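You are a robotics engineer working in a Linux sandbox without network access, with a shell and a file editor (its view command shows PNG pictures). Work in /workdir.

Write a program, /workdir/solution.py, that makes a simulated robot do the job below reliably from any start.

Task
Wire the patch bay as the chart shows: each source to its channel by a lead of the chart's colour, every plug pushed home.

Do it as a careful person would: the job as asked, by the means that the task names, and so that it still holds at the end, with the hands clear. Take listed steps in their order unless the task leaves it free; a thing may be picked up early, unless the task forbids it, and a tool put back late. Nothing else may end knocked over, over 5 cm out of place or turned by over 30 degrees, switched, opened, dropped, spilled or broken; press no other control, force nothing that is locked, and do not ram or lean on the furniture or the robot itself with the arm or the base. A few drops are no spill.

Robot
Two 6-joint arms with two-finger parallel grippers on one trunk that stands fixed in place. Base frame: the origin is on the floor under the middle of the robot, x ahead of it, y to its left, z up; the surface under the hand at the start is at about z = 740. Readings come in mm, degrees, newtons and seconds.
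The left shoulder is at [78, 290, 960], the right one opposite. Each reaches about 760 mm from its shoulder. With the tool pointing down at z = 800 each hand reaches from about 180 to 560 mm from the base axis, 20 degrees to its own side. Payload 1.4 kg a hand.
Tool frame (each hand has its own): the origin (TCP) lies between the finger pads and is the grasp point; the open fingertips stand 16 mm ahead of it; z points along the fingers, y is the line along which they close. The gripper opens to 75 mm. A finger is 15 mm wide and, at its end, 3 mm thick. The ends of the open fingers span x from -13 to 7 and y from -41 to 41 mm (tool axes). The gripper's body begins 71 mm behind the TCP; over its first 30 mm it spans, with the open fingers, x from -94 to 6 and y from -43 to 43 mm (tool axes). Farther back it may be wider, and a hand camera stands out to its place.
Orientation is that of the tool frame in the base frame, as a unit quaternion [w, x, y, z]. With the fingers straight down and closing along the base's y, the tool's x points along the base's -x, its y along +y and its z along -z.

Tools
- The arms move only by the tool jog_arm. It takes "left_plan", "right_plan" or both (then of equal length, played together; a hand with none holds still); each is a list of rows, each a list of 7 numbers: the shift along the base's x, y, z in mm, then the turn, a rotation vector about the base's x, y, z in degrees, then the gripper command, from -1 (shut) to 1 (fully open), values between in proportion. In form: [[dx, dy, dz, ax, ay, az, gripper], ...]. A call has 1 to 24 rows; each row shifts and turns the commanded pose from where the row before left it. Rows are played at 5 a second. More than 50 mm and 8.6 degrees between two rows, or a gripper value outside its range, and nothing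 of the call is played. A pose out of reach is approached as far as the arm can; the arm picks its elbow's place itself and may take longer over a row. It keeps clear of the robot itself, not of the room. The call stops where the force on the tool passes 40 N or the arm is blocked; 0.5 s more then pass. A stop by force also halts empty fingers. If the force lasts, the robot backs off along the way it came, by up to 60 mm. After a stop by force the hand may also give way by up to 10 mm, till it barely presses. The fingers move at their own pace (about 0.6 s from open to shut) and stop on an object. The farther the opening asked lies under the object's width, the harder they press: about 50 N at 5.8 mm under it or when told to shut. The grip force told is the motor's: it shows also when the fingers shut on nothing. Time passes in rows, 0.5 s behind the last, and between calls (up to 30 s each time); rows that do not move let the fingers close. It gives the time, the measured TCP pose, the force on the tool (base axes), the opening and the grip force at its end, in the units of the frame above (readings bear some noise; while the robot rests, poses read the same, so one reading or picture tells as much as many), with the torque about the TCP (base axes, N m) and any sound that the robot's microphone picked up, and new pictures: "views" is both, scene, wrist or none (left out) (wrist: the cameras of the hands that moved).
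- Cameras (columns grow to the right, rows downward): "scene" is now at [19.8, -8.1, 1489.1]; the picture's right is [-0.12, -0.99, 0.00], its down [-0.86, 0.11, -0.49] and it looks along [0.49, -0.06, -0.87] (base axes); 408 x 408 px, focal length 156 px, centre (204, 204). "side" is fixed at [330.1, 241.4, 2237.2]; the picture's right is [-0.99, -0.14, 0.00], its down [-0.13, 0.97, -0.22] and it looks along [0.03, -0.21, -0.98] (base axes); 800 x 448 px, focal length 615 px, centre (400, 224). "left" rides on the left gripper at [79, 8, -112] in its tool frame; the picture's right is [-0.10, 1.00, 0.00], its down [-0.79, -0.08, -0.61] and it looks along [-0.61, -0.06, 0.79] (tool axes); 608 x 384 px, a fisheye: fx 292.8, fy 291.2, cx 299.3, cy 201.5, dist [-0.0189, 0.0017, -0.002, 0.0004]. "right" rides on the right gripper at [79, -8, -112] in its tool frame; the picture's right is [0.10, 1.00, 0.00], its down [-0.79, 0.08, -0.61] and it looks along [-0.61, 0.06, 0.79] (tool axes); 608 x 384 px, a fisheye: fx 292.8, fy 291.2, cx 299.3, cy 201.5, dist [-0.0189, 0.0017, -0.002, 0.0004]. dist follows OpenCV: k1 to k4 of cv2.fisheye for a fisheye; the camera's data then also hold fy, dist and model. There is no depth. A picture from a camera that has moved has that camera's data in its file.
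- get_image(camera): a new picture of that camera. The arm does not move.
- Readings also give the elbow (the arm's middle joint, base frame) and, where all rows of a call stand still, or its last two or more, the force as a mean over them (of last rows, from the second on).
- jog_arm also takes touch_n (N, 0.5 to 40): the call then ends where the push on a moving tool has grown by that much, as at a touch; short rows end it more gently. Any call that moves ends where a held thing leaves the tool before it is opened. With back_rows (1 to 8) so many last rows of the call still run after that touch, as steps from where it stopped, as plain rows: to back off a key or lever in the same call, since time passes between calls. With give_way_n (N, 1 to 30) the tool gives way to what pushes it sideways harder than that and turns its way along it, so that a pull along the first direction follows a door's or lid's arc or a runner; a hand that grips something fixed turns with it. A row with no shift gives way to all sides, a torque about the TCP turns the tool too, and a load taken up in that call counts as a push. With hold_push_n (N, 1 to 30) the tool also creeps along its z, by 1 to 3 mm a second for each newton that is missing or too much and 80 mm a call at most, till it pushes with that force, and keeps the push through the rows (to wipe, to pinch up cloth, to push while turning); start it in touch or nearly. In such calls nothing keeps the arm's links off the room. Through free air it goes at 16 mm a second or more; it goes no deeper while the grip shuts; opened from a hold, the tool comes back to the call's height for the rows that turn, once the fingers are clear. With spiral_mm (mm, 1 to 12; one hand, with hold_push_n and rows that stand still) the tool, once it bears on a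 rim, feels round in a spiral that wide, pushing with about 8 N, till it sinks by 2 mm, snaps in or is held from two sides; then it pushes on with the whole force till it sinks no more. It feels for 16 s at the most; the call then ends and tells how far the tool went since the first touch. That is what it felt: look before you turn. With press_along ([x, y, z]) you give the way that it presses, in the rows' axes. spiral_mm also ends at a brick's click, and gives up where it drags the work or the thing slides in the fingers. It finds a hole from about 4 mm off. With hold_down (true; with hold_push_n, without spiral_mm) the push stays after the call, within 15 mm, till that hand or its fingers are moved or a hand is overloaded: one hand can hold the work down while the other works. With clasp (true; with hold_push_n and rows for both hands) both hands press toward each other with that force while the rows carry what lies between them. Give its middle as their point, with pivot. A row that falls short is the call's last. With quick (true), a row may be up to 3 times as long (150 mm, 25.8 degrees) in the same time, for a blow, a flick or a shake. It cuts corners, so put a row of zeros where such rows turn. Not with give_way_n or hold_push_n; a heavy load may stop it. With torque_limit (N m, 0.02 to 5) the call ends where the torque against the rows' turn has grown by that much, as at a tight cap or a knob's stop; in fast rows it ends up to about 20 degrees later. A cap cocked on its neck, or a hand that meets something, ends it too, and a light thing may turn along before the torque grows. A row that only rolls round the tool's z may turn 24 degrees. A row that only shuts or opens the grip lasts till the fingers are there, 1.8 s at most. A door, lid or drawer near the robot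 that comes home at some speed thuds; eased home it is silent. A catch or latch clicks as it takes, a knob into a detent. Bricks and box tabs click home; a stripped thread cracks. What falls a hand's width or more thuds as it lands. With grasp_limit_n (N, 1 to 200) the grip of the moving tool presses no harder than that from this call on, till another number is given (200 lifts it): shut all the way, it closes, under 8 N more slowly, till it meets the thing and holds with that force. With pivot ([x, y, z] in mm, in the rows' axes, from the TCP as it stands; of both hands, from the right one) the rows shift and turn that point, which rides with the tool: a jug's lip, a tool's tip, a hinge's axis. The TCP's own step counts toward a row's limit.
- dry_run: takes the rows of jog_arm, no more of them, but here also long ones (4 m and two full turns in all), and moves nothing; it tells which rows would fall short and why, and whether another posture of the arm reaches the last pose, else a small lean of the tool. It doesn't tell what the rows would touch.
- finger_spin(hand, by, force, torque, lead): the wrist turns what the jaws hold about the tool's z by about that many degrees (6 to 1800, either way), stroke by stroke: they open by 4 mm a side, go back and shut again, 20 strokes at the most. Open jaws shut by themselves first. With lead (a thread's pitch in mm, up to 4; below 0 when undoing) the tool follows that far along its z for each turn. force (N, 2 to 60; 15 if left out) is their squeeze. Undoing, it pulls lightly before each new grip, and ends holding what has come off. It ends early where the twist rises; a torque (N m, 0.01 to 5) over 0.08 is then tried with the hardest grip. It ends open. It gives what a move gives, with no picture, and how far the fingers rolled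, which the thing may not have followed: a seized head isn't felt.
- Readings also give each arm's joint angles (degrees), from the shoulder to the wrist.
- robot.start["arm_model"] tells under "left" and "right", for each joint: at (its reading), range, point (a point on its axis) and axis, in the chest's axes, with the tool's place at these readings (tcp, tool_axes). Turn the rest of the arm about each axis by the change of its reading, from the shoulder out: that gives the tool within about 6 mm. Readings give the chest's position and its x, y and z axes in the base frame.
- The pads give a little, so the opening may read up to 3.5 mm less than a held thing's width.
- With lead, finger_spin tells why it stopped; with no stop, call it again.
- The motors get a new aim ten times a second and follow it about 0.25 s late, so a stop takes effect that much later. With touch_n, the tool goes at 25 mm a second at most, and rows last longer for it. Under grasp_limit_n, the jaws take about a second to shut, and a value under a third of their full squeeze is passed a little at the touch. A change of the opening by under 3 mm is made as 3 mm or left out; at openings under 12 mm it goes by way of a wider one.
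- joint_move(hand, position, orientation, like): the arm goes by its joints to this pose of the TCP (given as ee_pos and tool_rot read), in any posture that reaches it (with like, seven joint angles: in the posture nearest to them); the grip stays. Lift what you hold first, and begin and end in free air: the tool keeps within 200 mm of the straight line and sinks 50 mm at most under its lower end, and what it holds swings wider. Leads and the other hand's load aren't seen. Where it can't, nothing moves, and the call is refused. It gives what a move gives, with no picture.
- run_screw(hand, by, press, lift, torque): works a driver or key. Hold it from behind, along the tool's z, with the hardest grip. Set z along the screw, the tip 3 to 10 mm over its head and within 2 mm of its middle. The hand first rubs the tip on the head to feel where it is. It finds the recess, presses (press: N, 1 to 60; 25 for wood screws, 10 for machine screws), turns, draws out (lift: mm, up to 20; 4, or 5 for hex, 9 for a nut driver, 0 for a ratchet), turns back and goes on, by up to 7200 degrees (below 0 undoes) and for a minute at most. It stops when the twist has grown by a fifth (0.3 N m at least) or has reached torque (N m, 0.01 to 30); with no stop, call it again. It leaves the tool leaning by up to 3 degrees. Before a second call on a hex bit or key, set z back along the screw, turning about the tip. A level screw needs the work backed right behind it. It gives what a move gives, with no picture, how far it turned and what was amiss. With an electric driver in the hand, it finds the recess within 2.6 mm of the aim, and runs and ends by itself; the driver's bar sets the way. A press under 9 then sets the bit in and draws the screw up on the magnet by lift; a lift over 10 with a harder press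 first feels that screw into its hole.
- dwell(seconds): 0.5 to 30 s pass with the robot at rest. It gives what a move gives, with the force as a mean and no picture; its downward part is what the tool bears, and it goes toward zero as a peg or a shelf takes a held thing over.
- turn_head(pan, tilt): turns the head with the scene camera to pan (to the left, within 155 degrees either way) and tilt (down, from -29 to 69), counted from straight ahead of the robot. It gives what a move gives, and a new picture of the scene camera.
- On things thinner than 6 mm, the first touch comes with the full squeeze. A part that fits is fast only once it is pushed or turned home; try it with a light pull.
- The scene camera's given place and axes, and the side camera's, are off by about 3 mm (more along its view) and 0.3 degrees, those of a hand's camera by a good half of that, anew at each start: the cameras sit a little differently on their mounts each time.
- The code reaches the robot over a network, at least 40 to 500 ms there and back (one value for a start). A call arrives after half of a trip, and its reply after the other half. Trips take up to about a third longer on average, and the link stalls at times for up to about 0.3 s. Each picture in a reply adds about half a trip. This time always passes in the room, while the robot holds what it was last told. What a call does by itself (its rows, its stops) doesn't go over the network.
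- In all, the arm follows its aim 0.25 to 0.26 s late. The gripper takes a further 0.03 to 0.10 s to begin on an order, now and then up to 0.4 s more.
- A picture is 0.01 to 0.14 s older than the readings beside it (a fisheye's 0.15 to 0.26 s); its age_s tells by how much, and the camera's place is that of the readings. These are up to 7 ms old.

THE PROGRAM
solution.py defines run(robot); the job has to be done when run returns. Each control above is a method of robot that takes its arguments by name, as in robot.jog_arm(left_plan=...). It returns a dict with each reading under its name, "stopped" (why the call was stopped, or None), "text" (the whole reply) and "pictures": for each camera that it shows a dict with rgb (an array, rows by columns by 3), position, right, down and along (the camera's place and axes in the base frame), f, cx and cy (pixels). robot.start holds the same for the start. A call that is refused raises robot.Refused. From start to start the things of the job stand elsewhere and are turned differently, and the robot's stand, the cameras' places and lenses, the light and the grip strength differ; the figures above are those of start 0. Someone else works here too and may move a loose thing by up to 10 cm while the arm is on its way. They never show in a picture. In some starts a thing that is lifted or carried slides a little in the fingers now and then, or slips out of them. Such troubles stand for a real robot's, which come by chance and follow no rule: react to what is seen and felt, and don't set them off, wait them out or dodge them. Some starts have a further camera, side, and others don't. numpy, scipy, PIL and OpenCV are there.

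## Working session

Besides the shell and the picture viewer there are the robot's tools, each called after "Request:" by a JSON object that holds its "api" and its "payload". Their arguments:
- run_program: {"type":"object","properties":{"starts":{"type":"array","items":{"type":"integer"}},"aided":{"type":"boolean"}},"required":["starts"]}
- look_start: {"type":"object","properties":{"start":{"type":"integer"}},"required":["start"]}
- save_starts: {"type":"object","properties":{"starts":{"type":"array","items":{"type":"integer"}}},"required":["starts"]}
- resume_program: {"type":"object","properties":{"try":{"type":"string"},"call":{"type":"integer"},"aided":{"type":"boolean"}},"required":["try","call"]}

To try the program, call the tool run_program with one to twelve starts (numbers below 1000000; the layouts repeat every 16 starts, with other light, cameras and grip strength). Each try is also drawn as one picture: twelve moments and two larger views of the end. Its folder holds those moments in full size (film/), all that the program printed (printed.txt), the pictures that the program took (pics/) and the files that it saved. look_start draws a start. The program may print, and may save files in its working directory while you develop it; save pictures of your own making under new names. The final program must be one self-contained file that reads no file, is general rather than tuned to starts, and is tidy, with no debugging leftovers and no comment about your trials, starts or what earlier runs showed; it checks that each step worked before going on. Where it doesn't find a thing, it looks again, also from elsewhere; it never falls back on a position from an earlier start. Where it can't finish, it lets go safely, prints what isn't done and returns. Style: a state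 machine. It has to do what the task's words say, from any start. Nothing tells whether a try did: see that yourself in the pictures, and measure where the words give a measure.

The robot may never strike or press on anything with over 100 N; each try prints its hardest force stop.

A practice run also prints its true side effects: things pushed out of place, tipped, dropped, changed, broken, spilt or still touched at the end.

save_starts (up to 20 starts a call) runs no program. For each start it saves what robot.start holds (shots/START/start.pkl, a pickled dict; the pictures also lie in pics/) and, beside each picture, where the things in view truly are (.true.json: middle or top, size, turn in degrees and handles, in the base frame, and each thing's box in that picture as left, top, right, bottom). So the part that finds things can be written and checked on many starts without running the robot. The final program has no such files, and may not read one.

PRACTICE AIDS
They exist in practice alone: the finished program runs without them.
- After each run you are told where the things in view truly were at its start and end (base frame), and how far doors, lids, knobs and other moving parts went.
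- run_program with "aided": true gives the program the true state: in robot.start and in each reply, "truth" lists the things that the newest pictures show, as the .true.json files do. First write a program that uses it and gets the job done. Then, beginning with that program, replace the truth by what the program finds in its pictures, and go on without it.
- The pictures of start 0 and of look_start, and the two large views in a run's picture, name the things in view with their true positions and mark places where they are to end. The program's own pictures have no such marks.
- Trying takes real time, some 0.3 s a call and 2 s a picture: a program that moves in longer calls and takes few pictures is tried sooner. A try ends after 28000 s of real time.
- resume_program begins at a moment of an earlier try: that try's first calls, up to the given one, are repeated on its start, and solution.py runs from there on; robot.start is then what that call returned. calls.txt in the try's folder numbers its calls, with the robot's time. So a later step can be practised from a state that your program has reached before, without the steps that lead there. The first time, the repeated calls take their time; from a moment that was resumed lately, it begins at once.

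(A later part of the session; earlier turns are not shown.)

```bash
cd /workdir && cat src/c_plug.py src/d_bay.py
```

```text
# ---------------------------------------------------------------------------
# Plugs: outline fit
# ---------------------------------------------------------------------------

def outline(eye, centre, axis, ends, radii, count):
    """Closed outline, as seen from eye, of cones given by arrays of centres and axes.

    Gives the points and, for each, how far round it lies from the side facing the eye.
    """
    offset = eye - centre
    level = np.sum(offset * axis, -1, keepdims=True)
    across = offset - level * axis
    distance = np.maximum(np.linalg.norm(across, axis=-1, keepdims=True), max(radii) + 0.5)
    near = unit(across)
    side = np.cross(axis, near)
    limb = np.arccos(np.mean(radii) / distance)
    arc = np.linspace(1, -1, count + 2)[1:-1]
    run = np.linspace(0, 1, count)
    rear = np.where(level < ends[0], np.pi - arc * (np.pi - limb), arc * limb)
    front = np.where(level > ends[1], np.pi + arc * (np.pi - limb), -arc * limb)
    angle = np.concatenate([rear, -limb + 0 * run, front, limb + 0 * run], -1)
    share = np.concatenate([0 * run, run, 0 * run + 1, run[::-1]])
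    station = ends[0] + share * (ends[1] - ends[0])
    radius = radii[0] + share * (radii[1] - radii[0])
    spokes = np.cos(angle)[..., None] * near[..., None, :] + np.sin(angle)[..., None] * side[..., None, :]
    return centre[..., None, :] + station[:, None] * axis[..., None, :] + radius[:, None] * spokes, angle


def outward(uv):
    """Outward normals of closed pixel outlines."""
    tangent = np.roll(uv, -1, -2) - np.roll(uv, 1, -2)
    normal = unit(np.stack([tangent[..., 1], -tangent[..., 0]], -1))
    sense = np.sum(normal * (uv - uv.mean(-2, keepdims=True)), (-1, -2), keepdims=True)
    return normal * np.sign(sense)


def plug_edges(view, centre, axis, count):
    """Pixels, normals (leading out of the colour) and weights of the outlines of body, black boot and cord's start."""
    eye, half, end = view.camera.origin, PLUG_HALF - 0.5, -PLUG_HALF - BOOT_LENGTH
    behind = np.sum((eye - centre) * axis, -1, keepdims=True) < 0
    body, angle = outline(eye, centre, axis, (-half, half), (PLUG_RADIUS - 0.2,) * 2, count)
    boot, _ = outline(eye, centre, axis, (end, -PLUG_HALF), BOOT_RADII[::-1], count // 2)
    cord, _ = outline(eye, centre, axis, (end - 3, end), (CORD_RADIUS,) * 2, count // 2)
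    body, boot, cord = map(view.project, (body, boot, cord))
    weights = [1.0 * (np.cos(angle) > -0.7), behind * np.repeat([0.0, 0.6, 0.6, 0.6], count // 2),
               behind * np.repeat([0.0, 0.7, 2.0, 0.7], count // 2)]
    return (np.concatenate([body, boot, cord], -2), np.concatenate([outward(body), -outward(boot), outward(cord)], -2),
            np.concatenate(weights, -1))


def edge_strength(view, colour, uv, normal, reach):
    """How sharply the plug's colour ends at the pixels of an outline."""
    chroma = view.chroma(colour)
    return np.maximum(sample(chroma, uv - reach * normal) - sample(chroma, uv + reach * normal), 0) / 80


class Plug:
    """A plug's body centre and the direction of its pin."""

    def __init__(self, colour, centre, axis, quality=0.0):
        self.colour, self.centre, self.axis, self.quality = colour, np.array(centre, float), unit(axis), quality

    @property
    def tip(self):
        return self.centre + (PLUG_HALF + PIN_LENGTH) * self.axis

    @property
    def boot(self):
        return self.centre - (PLUG_HALF + BOOT_LENGTH) * self.axis

    @property
    def yaw(self):
        return yaw_of(self.axis)

    def gap(self, other):
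        return float(np.linalg.norm(self.centre - other.centre))

    def moved(self, frame):
        return Plug(self.colour, frame(self.centre), frame.axes @ self.axis, self.quality)


def fit_plug(view, guess, across, spread, search=None):
    """Fit a plug's outline to the picture.

    The five unknowns are shifts along the axis, along `across` and square to both (mm), and
    swings of the axis toward those two (degrees). `spread` is how far each may plausibly be
    from the guess; `search` gives, for each, the values to try first.
    """
    colour = guess.colour
    side = unit(across - np.dot(across, guess.axis) * guess.axis)
    frame = np.array([guess.axis, side, np.cross(guess.axis, side)])
    spread = np.array(spread, float)

    def pose(x):
        return guess.centre + x[..., :3] @ frame, unit(guess.axis + np.radians(x[..., 3:]) @ frame[1:])

    def refine(x):
        count, quality = 14, 0.0
        for reach in (3.0, 2.0, 1.5, 1.5, 1.25):
            uv, normal, weight = plug_edges(view, *pose(x + np.vstack([np.zeros(5), 0.1 * np.eye(5)])), count)
            slope = (np.sum((uv[1:] - uv[0]) * normal[0], -1) / 0.1).T
            offsets = np.arange(-reach, reach + 0.01, 0.25)
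            strength = edge_strength(view, colour, uv[0] + offsets[:, None, None] * normal[0], normal[0], 1.0)
            peak = strength.max(0)
            crest = np.maximum(strength - 0.75 * peak, 0) + 1e-9
            error = offsets @ crest / crest.sum(0)
            usable = weight[0] * view.shows(uv[0])
            trust = usable * np.minimum(peak / 0.2, 1) / (1 + (error / (0.5 * reach)) ** 2) / 0.5 ** 2
            hessian = slope.T @ (slope * trust[:, None]) + np.diag(spread ** -2)
            x = x + np.linalg.solve(hessian, slope.T @ (trust * error) - x / spread ** 2)
            quality = np.sum(usable * np.minimum(peak / 0.15, 1) * np.exp(-error ** 2)) / weight[0].sum()
        return quality - 0.005 * np.sum((x / spread) ** 2), quality, x

    starts = np.zeros((1, 5))
    if search is not None:
        trials = np.array(list(itertools.product(*search)), float)
        uv, normal, weight = plug_edges(view, *pose(trials), 6)
        strength = np.sqrt(edge_strength(view, colour, uv, normal, 2.0))
        score = np.sum(weight * strength, -1) / weight.sum(-1) - 0.003 * np.sum((trials / spread) ** 2, -1)
        starts = trials[np.argsort(-score)[:3]]
    _, quality, best = max(map(refine, starts), key=lambda result: result[0])
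    return Plug(colour, *pose(best), quality)


# ---------------------------------------------------------------------------
# The patch bay
# ---------------------------------------------------------------------------

def correlation(image, mask, template, least):
    """Normalised correlation of a template with the unmasked pixels; zero where under `least` of its contrast shows."""
    ones, template = np.ones_like(template), template - template.mean()
    count, a, aa, b, bb, ab = (cv2.matchTemplate(mask * weight, factor, cv2.TM_CCORR) for weight, factor in (
        (1, ones), (image, ones), (image ** 2, ones), (1, template), (1, template ** 2), (image, template)))
    count = np.maximum(count, 1)
    aa, bb = aa - a * a / count, bb - b * b / count
    return (bb > least * np.sum(template ** 2)) * (ab - a * b / count) / np.sqrt(np.maximum(aa * bb, 1e-6))


class Panel:
    """The look of the bay's front, by which the bay's pose is found in a picture.

    At first it is a drawing of the jacks; later it is put together from pictures, so that the
    labels serve as well when the jacks are filled.
    """

    LEFT, TOP = 212, 98             # bay coordinates of the first pixel; a pixel is 1 mm
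    SHAPE = (92, 425)

    def __init__(self):
        points = self.grid(0, 0)
        distance = np.linalg.norm(points[:, :, None] - JACKS, axis=-1).min(-1)
        self.texture = np.clip((distance - JACK_RING_RADIUS) / 2 + 0.5, 0, 1).astype(np.float32)
        self.patches = [(int(self.TOP - z) - 11, int(self.LEFT - y) - 13, 23, 27) for _, y, z in JACKS]

    def grid(self, rows, columns, step=1):
        """Bay coordinates of the texture's pixels and of so many more all round."""
        y, z = np.meshgrid(self.LEFT - np.arange(-columns, self.SHAPE[1] + columns, step),
                           self.TOP - np.arange(-rows, self.SHAPE[0] + rows, step))
        return np.stack([0.0 * y, y, z], -1)

    def learn(self, sightings):
        """Make the texture from views and the bay's pose in each, preferring the closest."""
        total, weights = 0.0, 1e-12
        for view, bay in sightings:
            points = bay(self.grid(0, 0))
            uv, ray = view.project(points), points - view.camera.origin
            weight = view.clear(uv) * (100 * (ray @ bay.axes[:, 0]) / np.sum(ray * ray, -1)) ** 6
            shade = sample(view.layer("grey"), uv)
            total, weights = total + weight * shade / np.median(shade[weight > 0]), weights + weight
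        self.texture = (total / weights).astype(np.float32)
        self.patches = self.patches[:len(JACKS)] + [
            (row, int(self.LEFT - y) + start, 15, 17)
            for y in JACKS[:COLUMNS, 1] for row in (2, 76) for start in (-21, -8, 5)]

    def search(self, view, guess, depths, yaws, rolls, reach):
        """Coarse poses of the bay, best first, within reach (up and sideways, mm) of those tried."""
        def detail(image):
            image = np.log(np.maximum(image, 0) + 0.15 * np.median(image) + 1e-3)
            return np.clip(cv2.GaussianBlur(image, (0, 0), 1.2) - cv2.GaussianBlur(image, (0, 0), 4), -0.3, 0.3)

        template, points, found = detail(self.texture[::3, ::3].copy()), self.grid(*reach, step=3), []
        for depth, yaw, roll in itertools.product(depths, yaws, rolls):
            bay = guess.nudged(depth * guess.axes[:, 0], guess.axes @ [roll, 0, yaw])
            image = detail(sample(view.layer("grey"), view.project(bay(points))))
            _, score, _, (column, row) = cv2.minMaxLoc(cv2.matchTemplate(image, template, cv2.TM_CCOEFF_NORMED))
            found.append((score, bay.nudged(bay.axes @ [0, reach[1] - 3 * column, reach[0] - 3 * row])))
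        return [bay for _, bay in sorted(found, key=lambda item: -item[0])]

    def matches(self, view, bay, reach, least=0.5):
        """The patches' middles in the bay's frame, the pixels where they show, and their numbers."""
        uv = view.project(bay(self.grid(reach, reach)))
        image = sample(view.layer("grey"), uv) / 100 - 1
        mask = np.float32(view.clear(uv) & (sample(view.layer("coloured"), uv) < 0.5))
        points, seen, numbers = [], [], []
        for number, (row, column, height, width) in enumerate(self.patches):
            window = np.s_[row:row + height + 2 * reach, column:column + width + 2 * reach]
            score = correlation(image[window], mask[window], self.texture[row:row + height, column:column + width], least)
            _, best, _, (x, y) = cv2.minMaxLoc(score)
            if best < 0.8 or min(x, y) == 0 or max(x, y) == 2 * reach or not score[y - 1:y + 2, x - 1:x + 2].all():
                continue
            fine = [(a - c) / min(2 * (a - 2 * b + c), -1e-6) for a, b, c in (score[y, x - 1:x + 2], score[y - 1:y + 2, x])]
            point = np.array([0.0, self.LEFT - column - (width - 1) / 2, self.TOP - row - (height - 1) / 2])
            points.append(point)
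            seen.append(point - [0, x + fine[0] - reach, y + fine[1] - reach])
            numbers.append(number)
        return np.reshape(points, (-1, 3)), view.project(bay(np.reshape(seen, (-1, 3)))), np.array(numbers, int)

    def fit(self, view, guess, spread=(15.0, 2.0)):
        """The bay's pose near a guess (within a spread of mm and degrees), and the numbers of the patches that agree."""
        x, eye, prior = np.zeros(6), view.camera.origin, np.repeat(spread, 3) ** -2
        for reach, scale in ((9, 2.0), (5, 0.7), (3, 0.35)):
            points, uv, numbers = self.matches(view, guess.nudged(x[:3], x[3:], eye), reach)
            if len(points) < 2:
                return guess, numbers[:0]
            for widening in (4, 2, 1, 1):
                steps = x + np.vstack([np.zeros(6), 0.05 * np.eye(6)])
                pixels = np.array([view.project(guess.nudged(step[:3], step[3:], eye)(points)) for step in steps])
                error, slope = uv - pixels[0], (pixels[1:] - pixels[0]).reshape(6, -1).T / 0.05
                trust = np.repeat(1 / (1 + np.sum(error ** 2, -1) / (scale * widening) ** 2), 2) / 0.35 ** 2
                x = x + np.linalg.solve(slope.T @ (slope * trust[:, None]) + np.diag(prior),
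                                        slope.T @ (trust * error.ravel()) - prior * x)
        bay = guess.nudged(x[:3], x[3:], eye)
        return bay, numbers[np.linalg.norm(uv - view.project(bay(points)), axis=-1) < 0.9]

    def best_fit(self, view, guesses):
        return max((self.fit(view, guess) for guess in guesses), key=lambda result: len(result[1]))

    def track(self, view, guess):
        """The bay's pose close to a guess, and how many patches agree with it."""
        bay, agreeing = self.fit(view, guess, (5.0, 1.5))
        if len(agreeing) < 15:
            other, more = self.best_fit(view, self.search(view, guess, (-10, 0, 10), (-3, 0, 3), (-3, 0, 3), (18, 18))[:3])
            if len(more) > len(agreeing) + 4:
                return other, len(more)
        return bay, len(agreeing)

    def locate(self, view, guess):
        """The same where the bay may have been pushed aside."""
        bay, count = self.track(view, guess)
        if count < 20:
            wider = self.search(view, guess, range(-105, 106, 15), range(-20, 21, 5), (-2, 0, 2), (24, 135))
            bay = self.best_fit(view, [bay] + wider[:6])[0]
        bay, agreeing = self.best_fit(view, [bay.nudged(columns * JACK_PITCH * bay.axes[:, 1]) for columns in (0, -1, 1, -2, 2)])
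        return bay, len(agreeing)


def jack_plug(bay, jack, colour, depth=PIN_LENGTH):
    """A plug in line with a jack, its tip so far in."""
    return Plug(colour, bay(JACKS[jack] + [depth - PIN_LENGTH - PLUG_HALF, 0, 0]), bay.axes[:, 0])


def jack_name(jack):
    return f"source {jack + 1}" if jack < COLUMNS else f"channel {jack - COLUMNS + 1}"


def upright(bay):
    """The nearest pose in which the bay stands on the table."""
    middle = bay([0, 0, 60])
    return Frame([middle[0], middle[1], TABLE_Z], turn([0, 0, yaw_of(bay.axes[:, 1]) - 90]))


def calibrate(arms, sightings, bay):
    """Set the arms' joint offsets so that all sightings (arm, joints, bay seen from the tool) agree.

    Gives the bay's pose and how far the sightings still differ, in mm.
    """
    def unpack(x):
        return bay.nudged([x[0], x[1], 0], [0, 0, x[2]]), dict(zip(arms, x[3:].reshape(-1, 6)))

    def residuals(x):
        true, offsets = unpack(x)
        rows = [x[3:] / np.tile([1.0, 0.7, 0.7, 2.0, 2.0, 2.0], len(arms))]
        for arm, joints, seen in sightings:
            error = true.inverse @ arm.chain.pose(joints + offsets[arm]) @ seen
            rows += [error([0, 0, 50]) / 3 - [0, 0, 50 / 3], turn_vector(error.axes) / 0.6]
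        return np.concatenate(rows)

    result = least_squares(residuals, np.zeros(3 + 6 * len(arms)), loss="soft_l1", f_scale=2.0)
    bay, offsets = unpack(result.x)
    for arm in arms:
        arm.offsets = offsets[arm]
    misses = result.fun[6 * len(arms):].reshape(-1, 6)[:, :3] * 3
    return bay, np.linalg.norm(misses, axis=1)
```

```bash
cd /workdir && cat src/e_table.py src/f_chart.py; cat work/sum.py work/dbg.py work/pics.py work/t56.py work/t54.py
```

```text
# ---------------------------------------------------------------------------
# What lies on the table
# ---------------------------------------------------------------------------

def bay_hides(bay, eye, points):
    """Which points lie in, or from the eye behind, the bay and the plugs that stand out of it."""
    eye, points = bay.inverse(eye), bay.inverse(points)
    hidden = np.zeros(points.shape[:-1], bool)
    for low, high in (((0, -BAY_LENGTH / 2, -10), (400, BAY_LENGTH / 2, BAY_HEIGHT)),
                      ((-2 * PLUG_HALF, JACKS[-1, 1], ROW_HEIGHTS[1]), (0, JACKS[0, 1], ROW_HEIGHTS[0]))):
        ends = (np.array([low, high]) - eye) / (points - eye + 1e-6)[..., None, :]
        hidden |= ends.min(-2).max(-1) < np.minimum(ends.max(-2).min(-1), 1)
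    return hidden


def table_shows(view, bay, points, slant=60.0):
    """Which points of the table the picture shows, and steeply enough."""
    steep = unit(view.camera.origin - points)[..., 2] > np.cos(np.radians(slant))
    return steep & view.clear(view.project(points)) & ~bay_hides(bay, view.camera.origin, points)


def tint(view, colour):
    """How clearly each pixel has a lead's colour rather than the table's, from 0 to 1."""
    if "tint " + colour not in view.layers:
        layer = view.layer(colour)
        small = np.clip(cv2.resize(layer, None, fx=0.25, fy=0.25, interpolation=cv2.INTER_AREA) * 255, 12, 255)
        table = cv2.resize(cv2.medianBlur(small.astype(np.uint8), 21), layer.shape[::-1]) / np.float32(255)
        view.layers["tint " + colour] = np.clip((layer - table - 0.03) / 0.25, 0, 1)
    return view.layers["tint " + colour]


def strands(view, colour):
    """How clearly each pixel belongs to something narrow of a lead's colour, from 0 to 1."""
    if "strands " + colour not in view.layers:
        layer = view.layer(colour)
        around = cv2.medianBlur(np.clip(layer * 160 + 100, 0, 255).astype(np.uint8), 19) / np.float32(160) - 100 / 160
        contrast = np.minimum(layer - around - 0.02, 2 * layer + 0.25 * (colour == "blue"))
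        view.layers["strands " + colour] = np.clip(contrast / 0.22, 0, 1) * view.layers["clear"]
    return view.layers["strands " + colour]


def lying_plug(view, guess, search=None):
    """Fit a plug that lies on the table."""
    return fit_plug(view, guess, np.cross(UP, guess.axis), (8, 8, 0.3, 15, 3), search)


def boot_evidence(view, plug):
    """Above zero if the black boot and the cord show behind the plug rather than before it."""
    def darkest(sense):
        points = plug.centre + sense * np.outer([20.5, 23, 25.5], plug.axis)
        return np.log(sample(view.layer("grey"), view.project(points)).mean() + 10)

    def cord(sense):
        points = (plug.centre - 2 * UP + sense * np.array([33, 37, 41, 45])[:, None, None] * plug.axis
                  + np.outer(np.arange(-5, 6), np.cross(UP, plug.axis)))
        return sample(strands(view, plug.colour), view.project(points)).max(1).mean()

    return darkest(1) - darkest(-1) + 1.5 * (cord(-1) - cord(1))


def find_plugs(view, bay, slant=60.0):
    """The plugs that a picture shows lying on the table."""
    step, eye = 1.5, view.camera.origin
    reach = (eye[2] - TABLE_Z) * np.tan(np.radians(slant))
    xs, ys = np.arange(max(eye[0] - reach, 200), min(eye[0] + reach, 800), step), eye[1] + np.arange(-reach, reach, step)
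    grid = np.stack(np.meshgrid(xs, ys, TABLE_Z + PLUG_RADIUS), -1)[:, :, 0]
    uv, shown = view.project(grid), table_shows(view, bay, grid, slant)
    x, y = np.meshgrid(*[np.arange(-18, 19) * step] * 2)
    yaws, plugs = np.arange(0, 180, 15), []
    for colour in COLOURS:
        image, scores = sample(tint(view, colour), uv) * shown, []
        for c, s, _ in map(heading, yaws):
            along, across = np.abs(c * x + s * y), np.abs(c * y - s * x)
            body, ends = (along < 15) & (across < 5.5), (along > 19) & (along < 26) & (across < 6)
            scores.append(cv2.filter2D(image, -1, body / body.sum() - 0.3 * ends / ends.sum()))
        score, best = np.max(scores, 0), np.argmax(scores, 0)
        for _ in range(12):
            at = np.unravel_index(score.argmax(), score.shape)
            if score[at] < 0.45:
                break
            plug = Plug(colour, grid[at], heading(yaws[best[at]]))
            plug = lying_plug(view, plug)
            evidence = boot_evidence(view, plug)
            plug = lying_plug(view, Plug(colour, plug.centre, plug.axis * np.sign(evidence)))
            offset = grid - grid[at]
            along = offset @ heading(yaws[best[at]])
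            score[(np.abs(along) < 26) & (np.sum(offset ** 2, -1) - along ** 2 < 11 ** 2)] = 0
            whole = table_shows(view, bay, plug.centre + np.outer([-20, 20], plug.axis), slant + 3).all()
            if whole and plug.quality > 0.6 and abs(evidence) > 0.25 and not any(plug.gap(other) < 10 for other in plugs):
                plugs.append(plug)
    return plugs


def trace_cord(view, plug):
    """Follow a plug's cord over the table, as far as a cord is long."""
    step, bends = 9.0, np.arange(-36, 37, 6.0)
    own = strands(view, plug.colour)
    cover = 0.4 * np.max([strands(view, colour) for colour in COLOURS] + [1 - view.layers["clear"]], 0)
    image = cv2.GaussianBlur(np.maximum(own, cover), (0, 0), 0.7)
    paths, yaws, scores = plug.boot[None, None], np.array([plug.yaw + 180]), np.zeros(1)
    for count in range(int(CORD_LENGTH / step)):
        yaws = yaws[:, None] + bends
        stride = step * np.stack([np.cos(np.radians(yaws)), np.sin(np.radians(yaws)), 0 * yaws - 0.18 * (count < 3)], -1)
        points = paths[:, None, None, -1] + stride[:, :, None] * np.array([[0.33], [0.67], [1.0]])
        gains = sample(image, view.project(points)).mean(-1) - 0.25 * (bends / 36) ** 2
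        scores, ends = (scores[:, None] + gains).ravel(), points[:, :, -1].reshape(-1, 3)
        order = np.argsort(-scores)[:400]
        _, distinct = np.unique(np.column_stack([ends[order, :2] // 3, yaws.ravel()[order] // 12]), axis=0, return_index=True)
        keep = order[np.sort(distinct)[:60]]
        paths = np.concatenate([paths[keep // len(bends)], ends[keep, None]], 1)
        yaws, scores = yaws.ravel()[keep], scores[keep]
    return paths[0], sample(own, view.project(paths[0]))


class Lead:
    """A lead as it lies or will lie: its plugs on the table, points along its cord, and the jack that holds one end."""

    def __init__(self, colour, plugs, cord, jack=None, slant=0.0):
        self.colour, self.plugs, self.cord, self.jack, self.slant = colour, plugs, cord, jack, slant

    @property
    def plug_points(self):
        return np.reshape([np.linspace(plug.boot, plug.tip, 9) for plug in self.plugs], (-1, 3))

    @property
    def points(self):
        return np.vstack([self.cord, self.plug_points])

    def has(self, plug):
        return self.colour == plug.colour and any(plug.gap(own) < 28 for own in self.plugs)


def find_leads(view, bay):
    """The leads in a picture; a plug whose cord doesn't lead to another makes a lead by itself."""
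    plugs = find_plugs(view, bay)
    traces = [trace_cord(view, plug) for plug in plugs]

    def miss(a, b):
        path, strength = traces[a]
        return np.linalg.norm(path[-3:] - plugs[b].boot, axis=1).min() + 60 * max(0.6 - strength.mean(), 0)

    def slant(members):
        return max(np.degrees(np.arccos(unit(view.camera.origin - plug.centre)[2])) for plug in members)

    pairs = sorted((min(miss(a, b), miss(b, a)), a, b) for a, b in itertools.combinations(range(len(plugs)), 2)
                   if plugs[a].colour == plugs[b].colour)
    leads, free = [], set(range(len(plugs)))
    for distance, a, b in pairs:
        if distance < 32 and {a, b} <= free:
            free -= {a, b}
            members = [plugs[a], plugs[b]]
            leads.append(Lead(plugs[a].colour, members, traces[a if miss(a, b) < miss(b, a) else b][0], slant=slant(members)))
    for a in free:
        path, strength = traces[a]
        seen = np.argmax(np.cumsum(strength - 0.5)) + 1
        if seen >= 3:
            leads.append(Lead(plugs[a].colour, [plugs[a]], path[:seen], slant=slant([plugs[a]])))
    return leads


# ---------------------------------------------------------------------------
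# The chart
# ---------------------------------------------------------------------------

Wire = collections.namedtuple("Wire", "jacks colour")


def dot_rows(dots, weights):
    """Straight, evenly spaced rows of one dot a column, best first, each from left to right."""
    rows = []
    for a, b in itertools.permutations(dots, 2):
        span = b - a
        pitch = np.linalg.norm(span) / (COLUMNS - 1)
        if pitch < 20 or span[0] < 4 * abs(span[1]):
            continue
        along, across = ((dots - a) @ np.array([unit(span), unit(span)[::-1] * [1, -1]]).T).T
        places = np.arange(COLUMNS)[:, None]
        for bow in (-0.024, -0.012, 0.0, 0.012, 0.024):
            distance = np.hypot(along - pitch * (places + bow * places * (COLUMNS - 1 - places)), 2 * across)
            if distance.min(1).max() < 0.2 * pitch:
                rows.append((weights[distance.argmin(1)].min(), tuple(distance.argmin(1))))
    return [dots[list(row)] for _, row in sorted(set(rows), reverse=True)]


def read_chart(view, bay):
    """The chart's wires, or None if it can't be read."""
    y, z = np.meshgrid(np.arange(400, -400, -1.25), np.arange(480, 80, -1.25))
    uv = view.project(bay(np.stack([0 * y + 200, y, z], -1)))
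    light = sample(view.rgb.max(-1).astype(np.float32), uv)
    paper = cv2.GaussianBlur(cv2.dilate(light, np.ones((21, 21))), (0, 0), 5) + 10
    solid = cv2.GaussianBlur(cv2.erode(1 - light / paper, cv2.getStructuringElement(cv2.MORPH_ELLIPSE, (5, 5))), (0, 0), 1.5)
    spot = (solid - cv2.GaussianBlur(solid, (0, 0), 6)) * view.clear(uv)
    rows, columns = np.nonzero((spot == cv2.dilate(spot, np.ones((11, 11)))) & (spot > 0.15))
    order = np.argsort(-spot[rows, columns])[:70]
    dots = np.column_stack([columns, rows])[order].astype(float)
    tints = [sample(np.clip(view.layer(colour) / 0.3, 0, 1), uv) for colour in COLOURS]
    shares = np.linspace(0.15, 0.85, 24)[:, None]
    for upper, lower in itertools.permutations(dot_rows(dots, spot[rows, columns][order])[:4], 2):
        if np.min(lower[:, 1] - upper[:, 1]) < 20:
            continue
        lines = upper[:, None, None] + shares * (lower[None, :, None] - upper[:, None, None])
        inked = np.array([sample(image, lines) for image in tints])
        own = inked.mean(-1)
        score = np.minimum(inked.max(0).mean(-1), 1.5 * own.max(0))
        sources, channels = linear_sum_assignment(-score)
        if score[sources, channels].min() > 0.6:
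            return [Wire((int(source), COLUMNS + int(channel)), COLOURS[own[:, source, channel].argmax()])
                    for source, channel in zip(sources, channels)]
    return None
import sys,re,glob
# compact story of runs: sum.py 020 [start...]
for d in sorted(glob.glob('/workdir/runs/%s_*'%sys.argv[1]),key=lambda d:int(d.split('start')[-1])):
    if len(sys.argv)>2 and d.split('start')[-1] not in sys.argv[2:]: continue
    out=[]; st=None; tips=[]; insp=False
    try: L=open(d+'/out.txt').read().split('\n')
    except Exception: print(d,'no log'); continue
    def flush():
        global tips
        if tips: out.append(('e%d'%len(tips)) if st=='enter_state' else 's'+'/'.join(tips))
        tips=[]
    for l in L:
        m=re.match(r'\[(\d+) (\d+)s\] (\S+) ?(.*)',l)
        if not m: continue
        c,t,k,r=m.groups()
        if k=='STATE':
            flush(); st=r
            if r=='inspect_state': out.append('\n  INSPECT')
            if r=='search_state' and len(out)>1: out.append('SEARCH')
        elif k=='MOVE':
            w=r.split(); g=re.search(r'grip \((.*?)\)',r)[1].replace(' ','').replace('42.0,','').replace('.0','')
            land=re.search(r'land (\S+)',r)
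            out.append('%s[%s] %s%s %s%s%s'%('\n  ' if land else '',c,w[0],' SHIFT'+w[1][0] if 'SHIFT' in r else '',re.search(r'from (\S+)',r)[1],'' if g=='0,0' else 'g'+g,'>'+land[1] if land else ''))
        elif k=='PICKED':
            w=re.search(r'\[([^\]]*)\] pitch (\S+).*bite (\S+)',r); x=float(w[1].split()[0])
            if abs(x)>5 or abs(float(w[2]))>6 or float(w[3])<4.5: out.append('held(x%.0f p%s b%s)'%(x,w[2],w[3]))
        elif k=='TIP': tips.append('%.0f'%float(r.split('[')[1].split()[0]))
        elif k=='DEPTH':
            if st!='inspect_state': out.append('D'+('-' if 'None' in r else '%.0f'%float(r.split()[1])))
            elif 'None' not in r and float(r.split()[1])<28: out.append('%s:%.0f'%(r.split()[0],float(r.split()[1])))
        elif k=='MATE': out.append('mate'+(''.join(re.findall(r'\(.*?\)',r)) or 'NONE'))
        elif k=='PRINT': flush(); out.append('!!%s:%s!!'%(c,r[:110] if r.startswith(('Not','The')) else r[:70]))
        elif k in('CRASH','CAPPED'): out.append(k)
        elif k=='END': out.append('END t=%s real=%s'%(t,re.search(r'real (\d+)',r)[1]))
    print('==',d.split('/')[-1],' '.join(out))
import sys,pickle,glob,time,types,zlib,os
src=''.join(open(f).read() for f in sorted(glob.glob('/workdir/src/[a-y]_*.py')))
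exec(compile(src,'sol','exec'))
np.set_printoptions(precision=2,suppress=True,linewidth=200)
_m=types.ModuleType('sol'); sys.modules['sol']=_m; _m.__dict__.update(globals())
def _unpack(v,d):
    v.__dict__.update(d); v.rgb=cv2.imdecode(np.frombuffer(d['rgb'],np.uint8),1); v.layers={'clear':cv2.imdecode(np.frombuffer(d['layers']['clear'],np.uint8),0).astype(np.float32)}
View.__setstate__=_unpack
def load(run,calls=None):
    d=run if '/' in run else glob.glob(f'/workdir/runs/{run}*')[0]; f=open(d+'/log.pkl','rb')
    while True:
        try: r=pickle.load(f)
        except Exception: return
        if calls is None or r['call'] in calls: yield r
def state(run,call=10**9): return pickle.loads(zlib.decompress([r['blob'] for r in load(run) if r['kind']=='state' and r['call']<=call][-1]))
def qmat(q): return Rotation.from_quat([q[1],q[2],q[3],q[0]]).as_matrix()
def draw(view,plug,size=50,k=5,label=None):
    uv,n,w=plug_edges(view,plug.centre,plug.axis,14); c=np.round(view.project(plug.centre)).astype(int)
    big=cv2.copyMakeBorder(view.rgb,200,200,200,200,0); c=np.clip(c,-100,[700,480])
    im=cv2.resize(big[200+c[1]-size:200+c[1]+size,200+c[0]-size:200+c[0]+size],None,fx=k,fy=k,interpolation=cv2.INTER_CUBIC)
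    im=(255*(im/255.)**0.7).astype(np.uint8)
    pin,_=outline(view.camera.origin,plug.centre,plug.axis,(17,47),(3.2,3.2),6)
    for p,ww in list(zip(uv,w))+[(p,-1) for p in view.project(pin)]:
        if ww: cv2.circle(im,tuple(np.round((p-c+size+0.5)*k-0.5).astype(int).tolist()),1,(0,255,0) if ww>0 else (255,0,255),-1)
    im=im[::-1,::-1].copy()
    if label: cv2.putText(im,label,(3,14),0,0.5,(0,255,255),1)
    return im
def upright_pic(view,label='',k=1.0):
    im=cv2.resize(view.rgb[::-1,::-1],None,fx=k,fy=k,interpolation=cv2.INTER_AREA if k<1 else cv2.INTER_CUBIC); cv2.putText(im,str(label),(3,16),0,0.55,(0,255,255),2); return im
def sheet(ims,cols,name='/workdir/work/m.png'):
    ims=list(ims)
    while len(ims)%cols: ims.append(np.zeros_like(ims[0]))
    cv2.imwrite(name,np.vstack([np.hstack(ims[i:i+cols]) for i in range(0,len(ims),cols)])[...,::-1])
exec(open('/workdir/work/dbg.py').read())
# run cols scale calls...
C=set()
for a in sys.argv[4:]: C|=set(range(int(a.split('-')[0]),int(a.split('-')[-1])+1))
sheet([upright_pic(r['view'],'%d %s %s'%(r['call'],r['hand'][0],r['who'][-2:][0]),float(sys.argv[3])) for r in load(sys.argv[1],C) if r['kind']=='call' and r['view'] is not None],int(sys.argv[2]))
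exec(open('/workdir/work/dbg.py').read())
ims=[]; allr=[]
for d in sorted(glob.glob('/workdir/runs/020_*')+glob.glob('/workdir/runs/019_*')):
    res=collections.defaultdict(list)
    for r in load(d):
        if r['call']>24: break
        if r['kind']=='call' and r['view'] is not None and r['width']<2:
            v=r['view']; v.mask_hand(r['mount'],r['width']); tv=v.placed(r['mount'])
            tip=np.array([5.,0,15]); u0=tv.project(tip)
            # rectified window in plane through tip, square to the ray
            ray=unit(tip-r['mount'].origin); e1=unit(np.array([0,1.,0])-ray*ray[1]); e2=np.cross(ray,e1); e2*=np.sign(e2[2])
            a,b=np.meshgrid(np.arange(-16,16.01,.25),np.arange(-20,12.01,.25))
            w=sample(v.rgb.max(-1).astype(np.float32),tv.project(tip+a[...,None]*e1+b[...,None]*e2))
            lo,hi=np.percentile(w,10),np.percentile(w,75)
            dark=(w<(lo+hi)/2).astype(np.uint8); dark=cv2.morphologyEx(cv2.morphologyEx(dark,cv2.MORPH_CLOSE,np.ones((1,7))),cv2.MORPH_OPEN,np.ones((9,9)))
            n,lab=cv2.connectedComponents(dark); m=lab==lab[8,64]
            end=b[m].max(); side=a[m&(b>end-8)].mean()
            res[r['hand']].append((side,end))
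            if len(res[r['hand']])==1: ims.append(np.dstack([np.clip(w,0,255).astype(np.uint8)]*3))
    for h in res:
        x=np.array(res[h]); print(d[-11:],h,len(x),'med',np.median(x,0),'all',np.round(x[:7],1).T.tolist()); allr.append([h=='left',*np.median(x,0)])
allr=np.array(allr)
for k in (0,1): print(k,allr[allr[:,0]==k].mean(0),allr[allr[:,0]==k].std(0))
sheet(ims,8)
exec(open('/workdir/work/dbg.py').read())
import re
rows=[]
for d in sorted(glob.glob('/workdir/runs/%s_*'%sys.argv[1])):
    picked={}
    for l in open(d+'/out.txt'):
        m=re.match(r'\[(\d+) \d+s\] PICKED (\w+) \[([^\]]*)\] (-?\d+) \(([^)]*)\) w (\S+) \[([^\]]*)\] pitch (\S+) yaw (\S+)',l)
        if m: picked[int(m[1])]=m
    hist=[]
    for r in load(d):
        if r['kind']!='call': continue
        hist=hist[-9:]+[r]
        if r['call'] in picked:
            m=picked[r['call']]; g=Grip(*[float(x) for x in m[5].split(',')])
            if g.tilt!=42: continue
            H=[h for h in hist if 'pick' in h['who']]; H=H[max(i for i,h in enumerate(H) if 'settle' in h['who'])-1:]
            plug=Plug(m[2],[float(x) for x in m[3].split()],heading(int(m[4])))
            v=H[0]['view']; guess=Plug(plug.colour,[*plug.centre[:2],747],plug.axis); sh=np.arange(-18,19,1.5)
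            f=fit_plug(v,guess,np.cross(UP,guess.axis),(14,14,1.2,14,1.5),(sh[::2],sh,(0,),(-14,-7,0,7,14),(0,)))
            free=fit_plug(v,f,np.cross(UP,f.axis),(14,14,14,14,5))
            F=Frame(f.centre,turn([0,0,f.yaw])); T=g.on(f)
            def off(h): return F.axes.T@(h['pose']([0,0,12])-T([0,0,12]))
            held=np.array([float(x) for x in m[7].split()])
            print(d[-7:].strip('_t'),r['call'],r['hand'][0],'at',f.centre[:2].round(),'yaw %4d'%f.yaw,'rel %4d'%wrap(f.yaw-yaw_of(f.centre-[78,290 if r['hand']=='left' else -290,0])),(g.roll,g.swing),'held',held[[0,2]],'| set',off(H[1]).round(1),'down',off(H[2]).round(1),'press',off(H[3]).round(1),'shut',off(H[-2]).round(1),'free',(F.inverse(free.centre)).round(1))
            rows.append([held[0],held[2],*off(H[2]),*off(H[3]),*off(H[-2]),*F.inverse(free.centre),abs(g.swing),r['hand']=='left'])
np.save('/workdir/work/picks.npy',rows)
```

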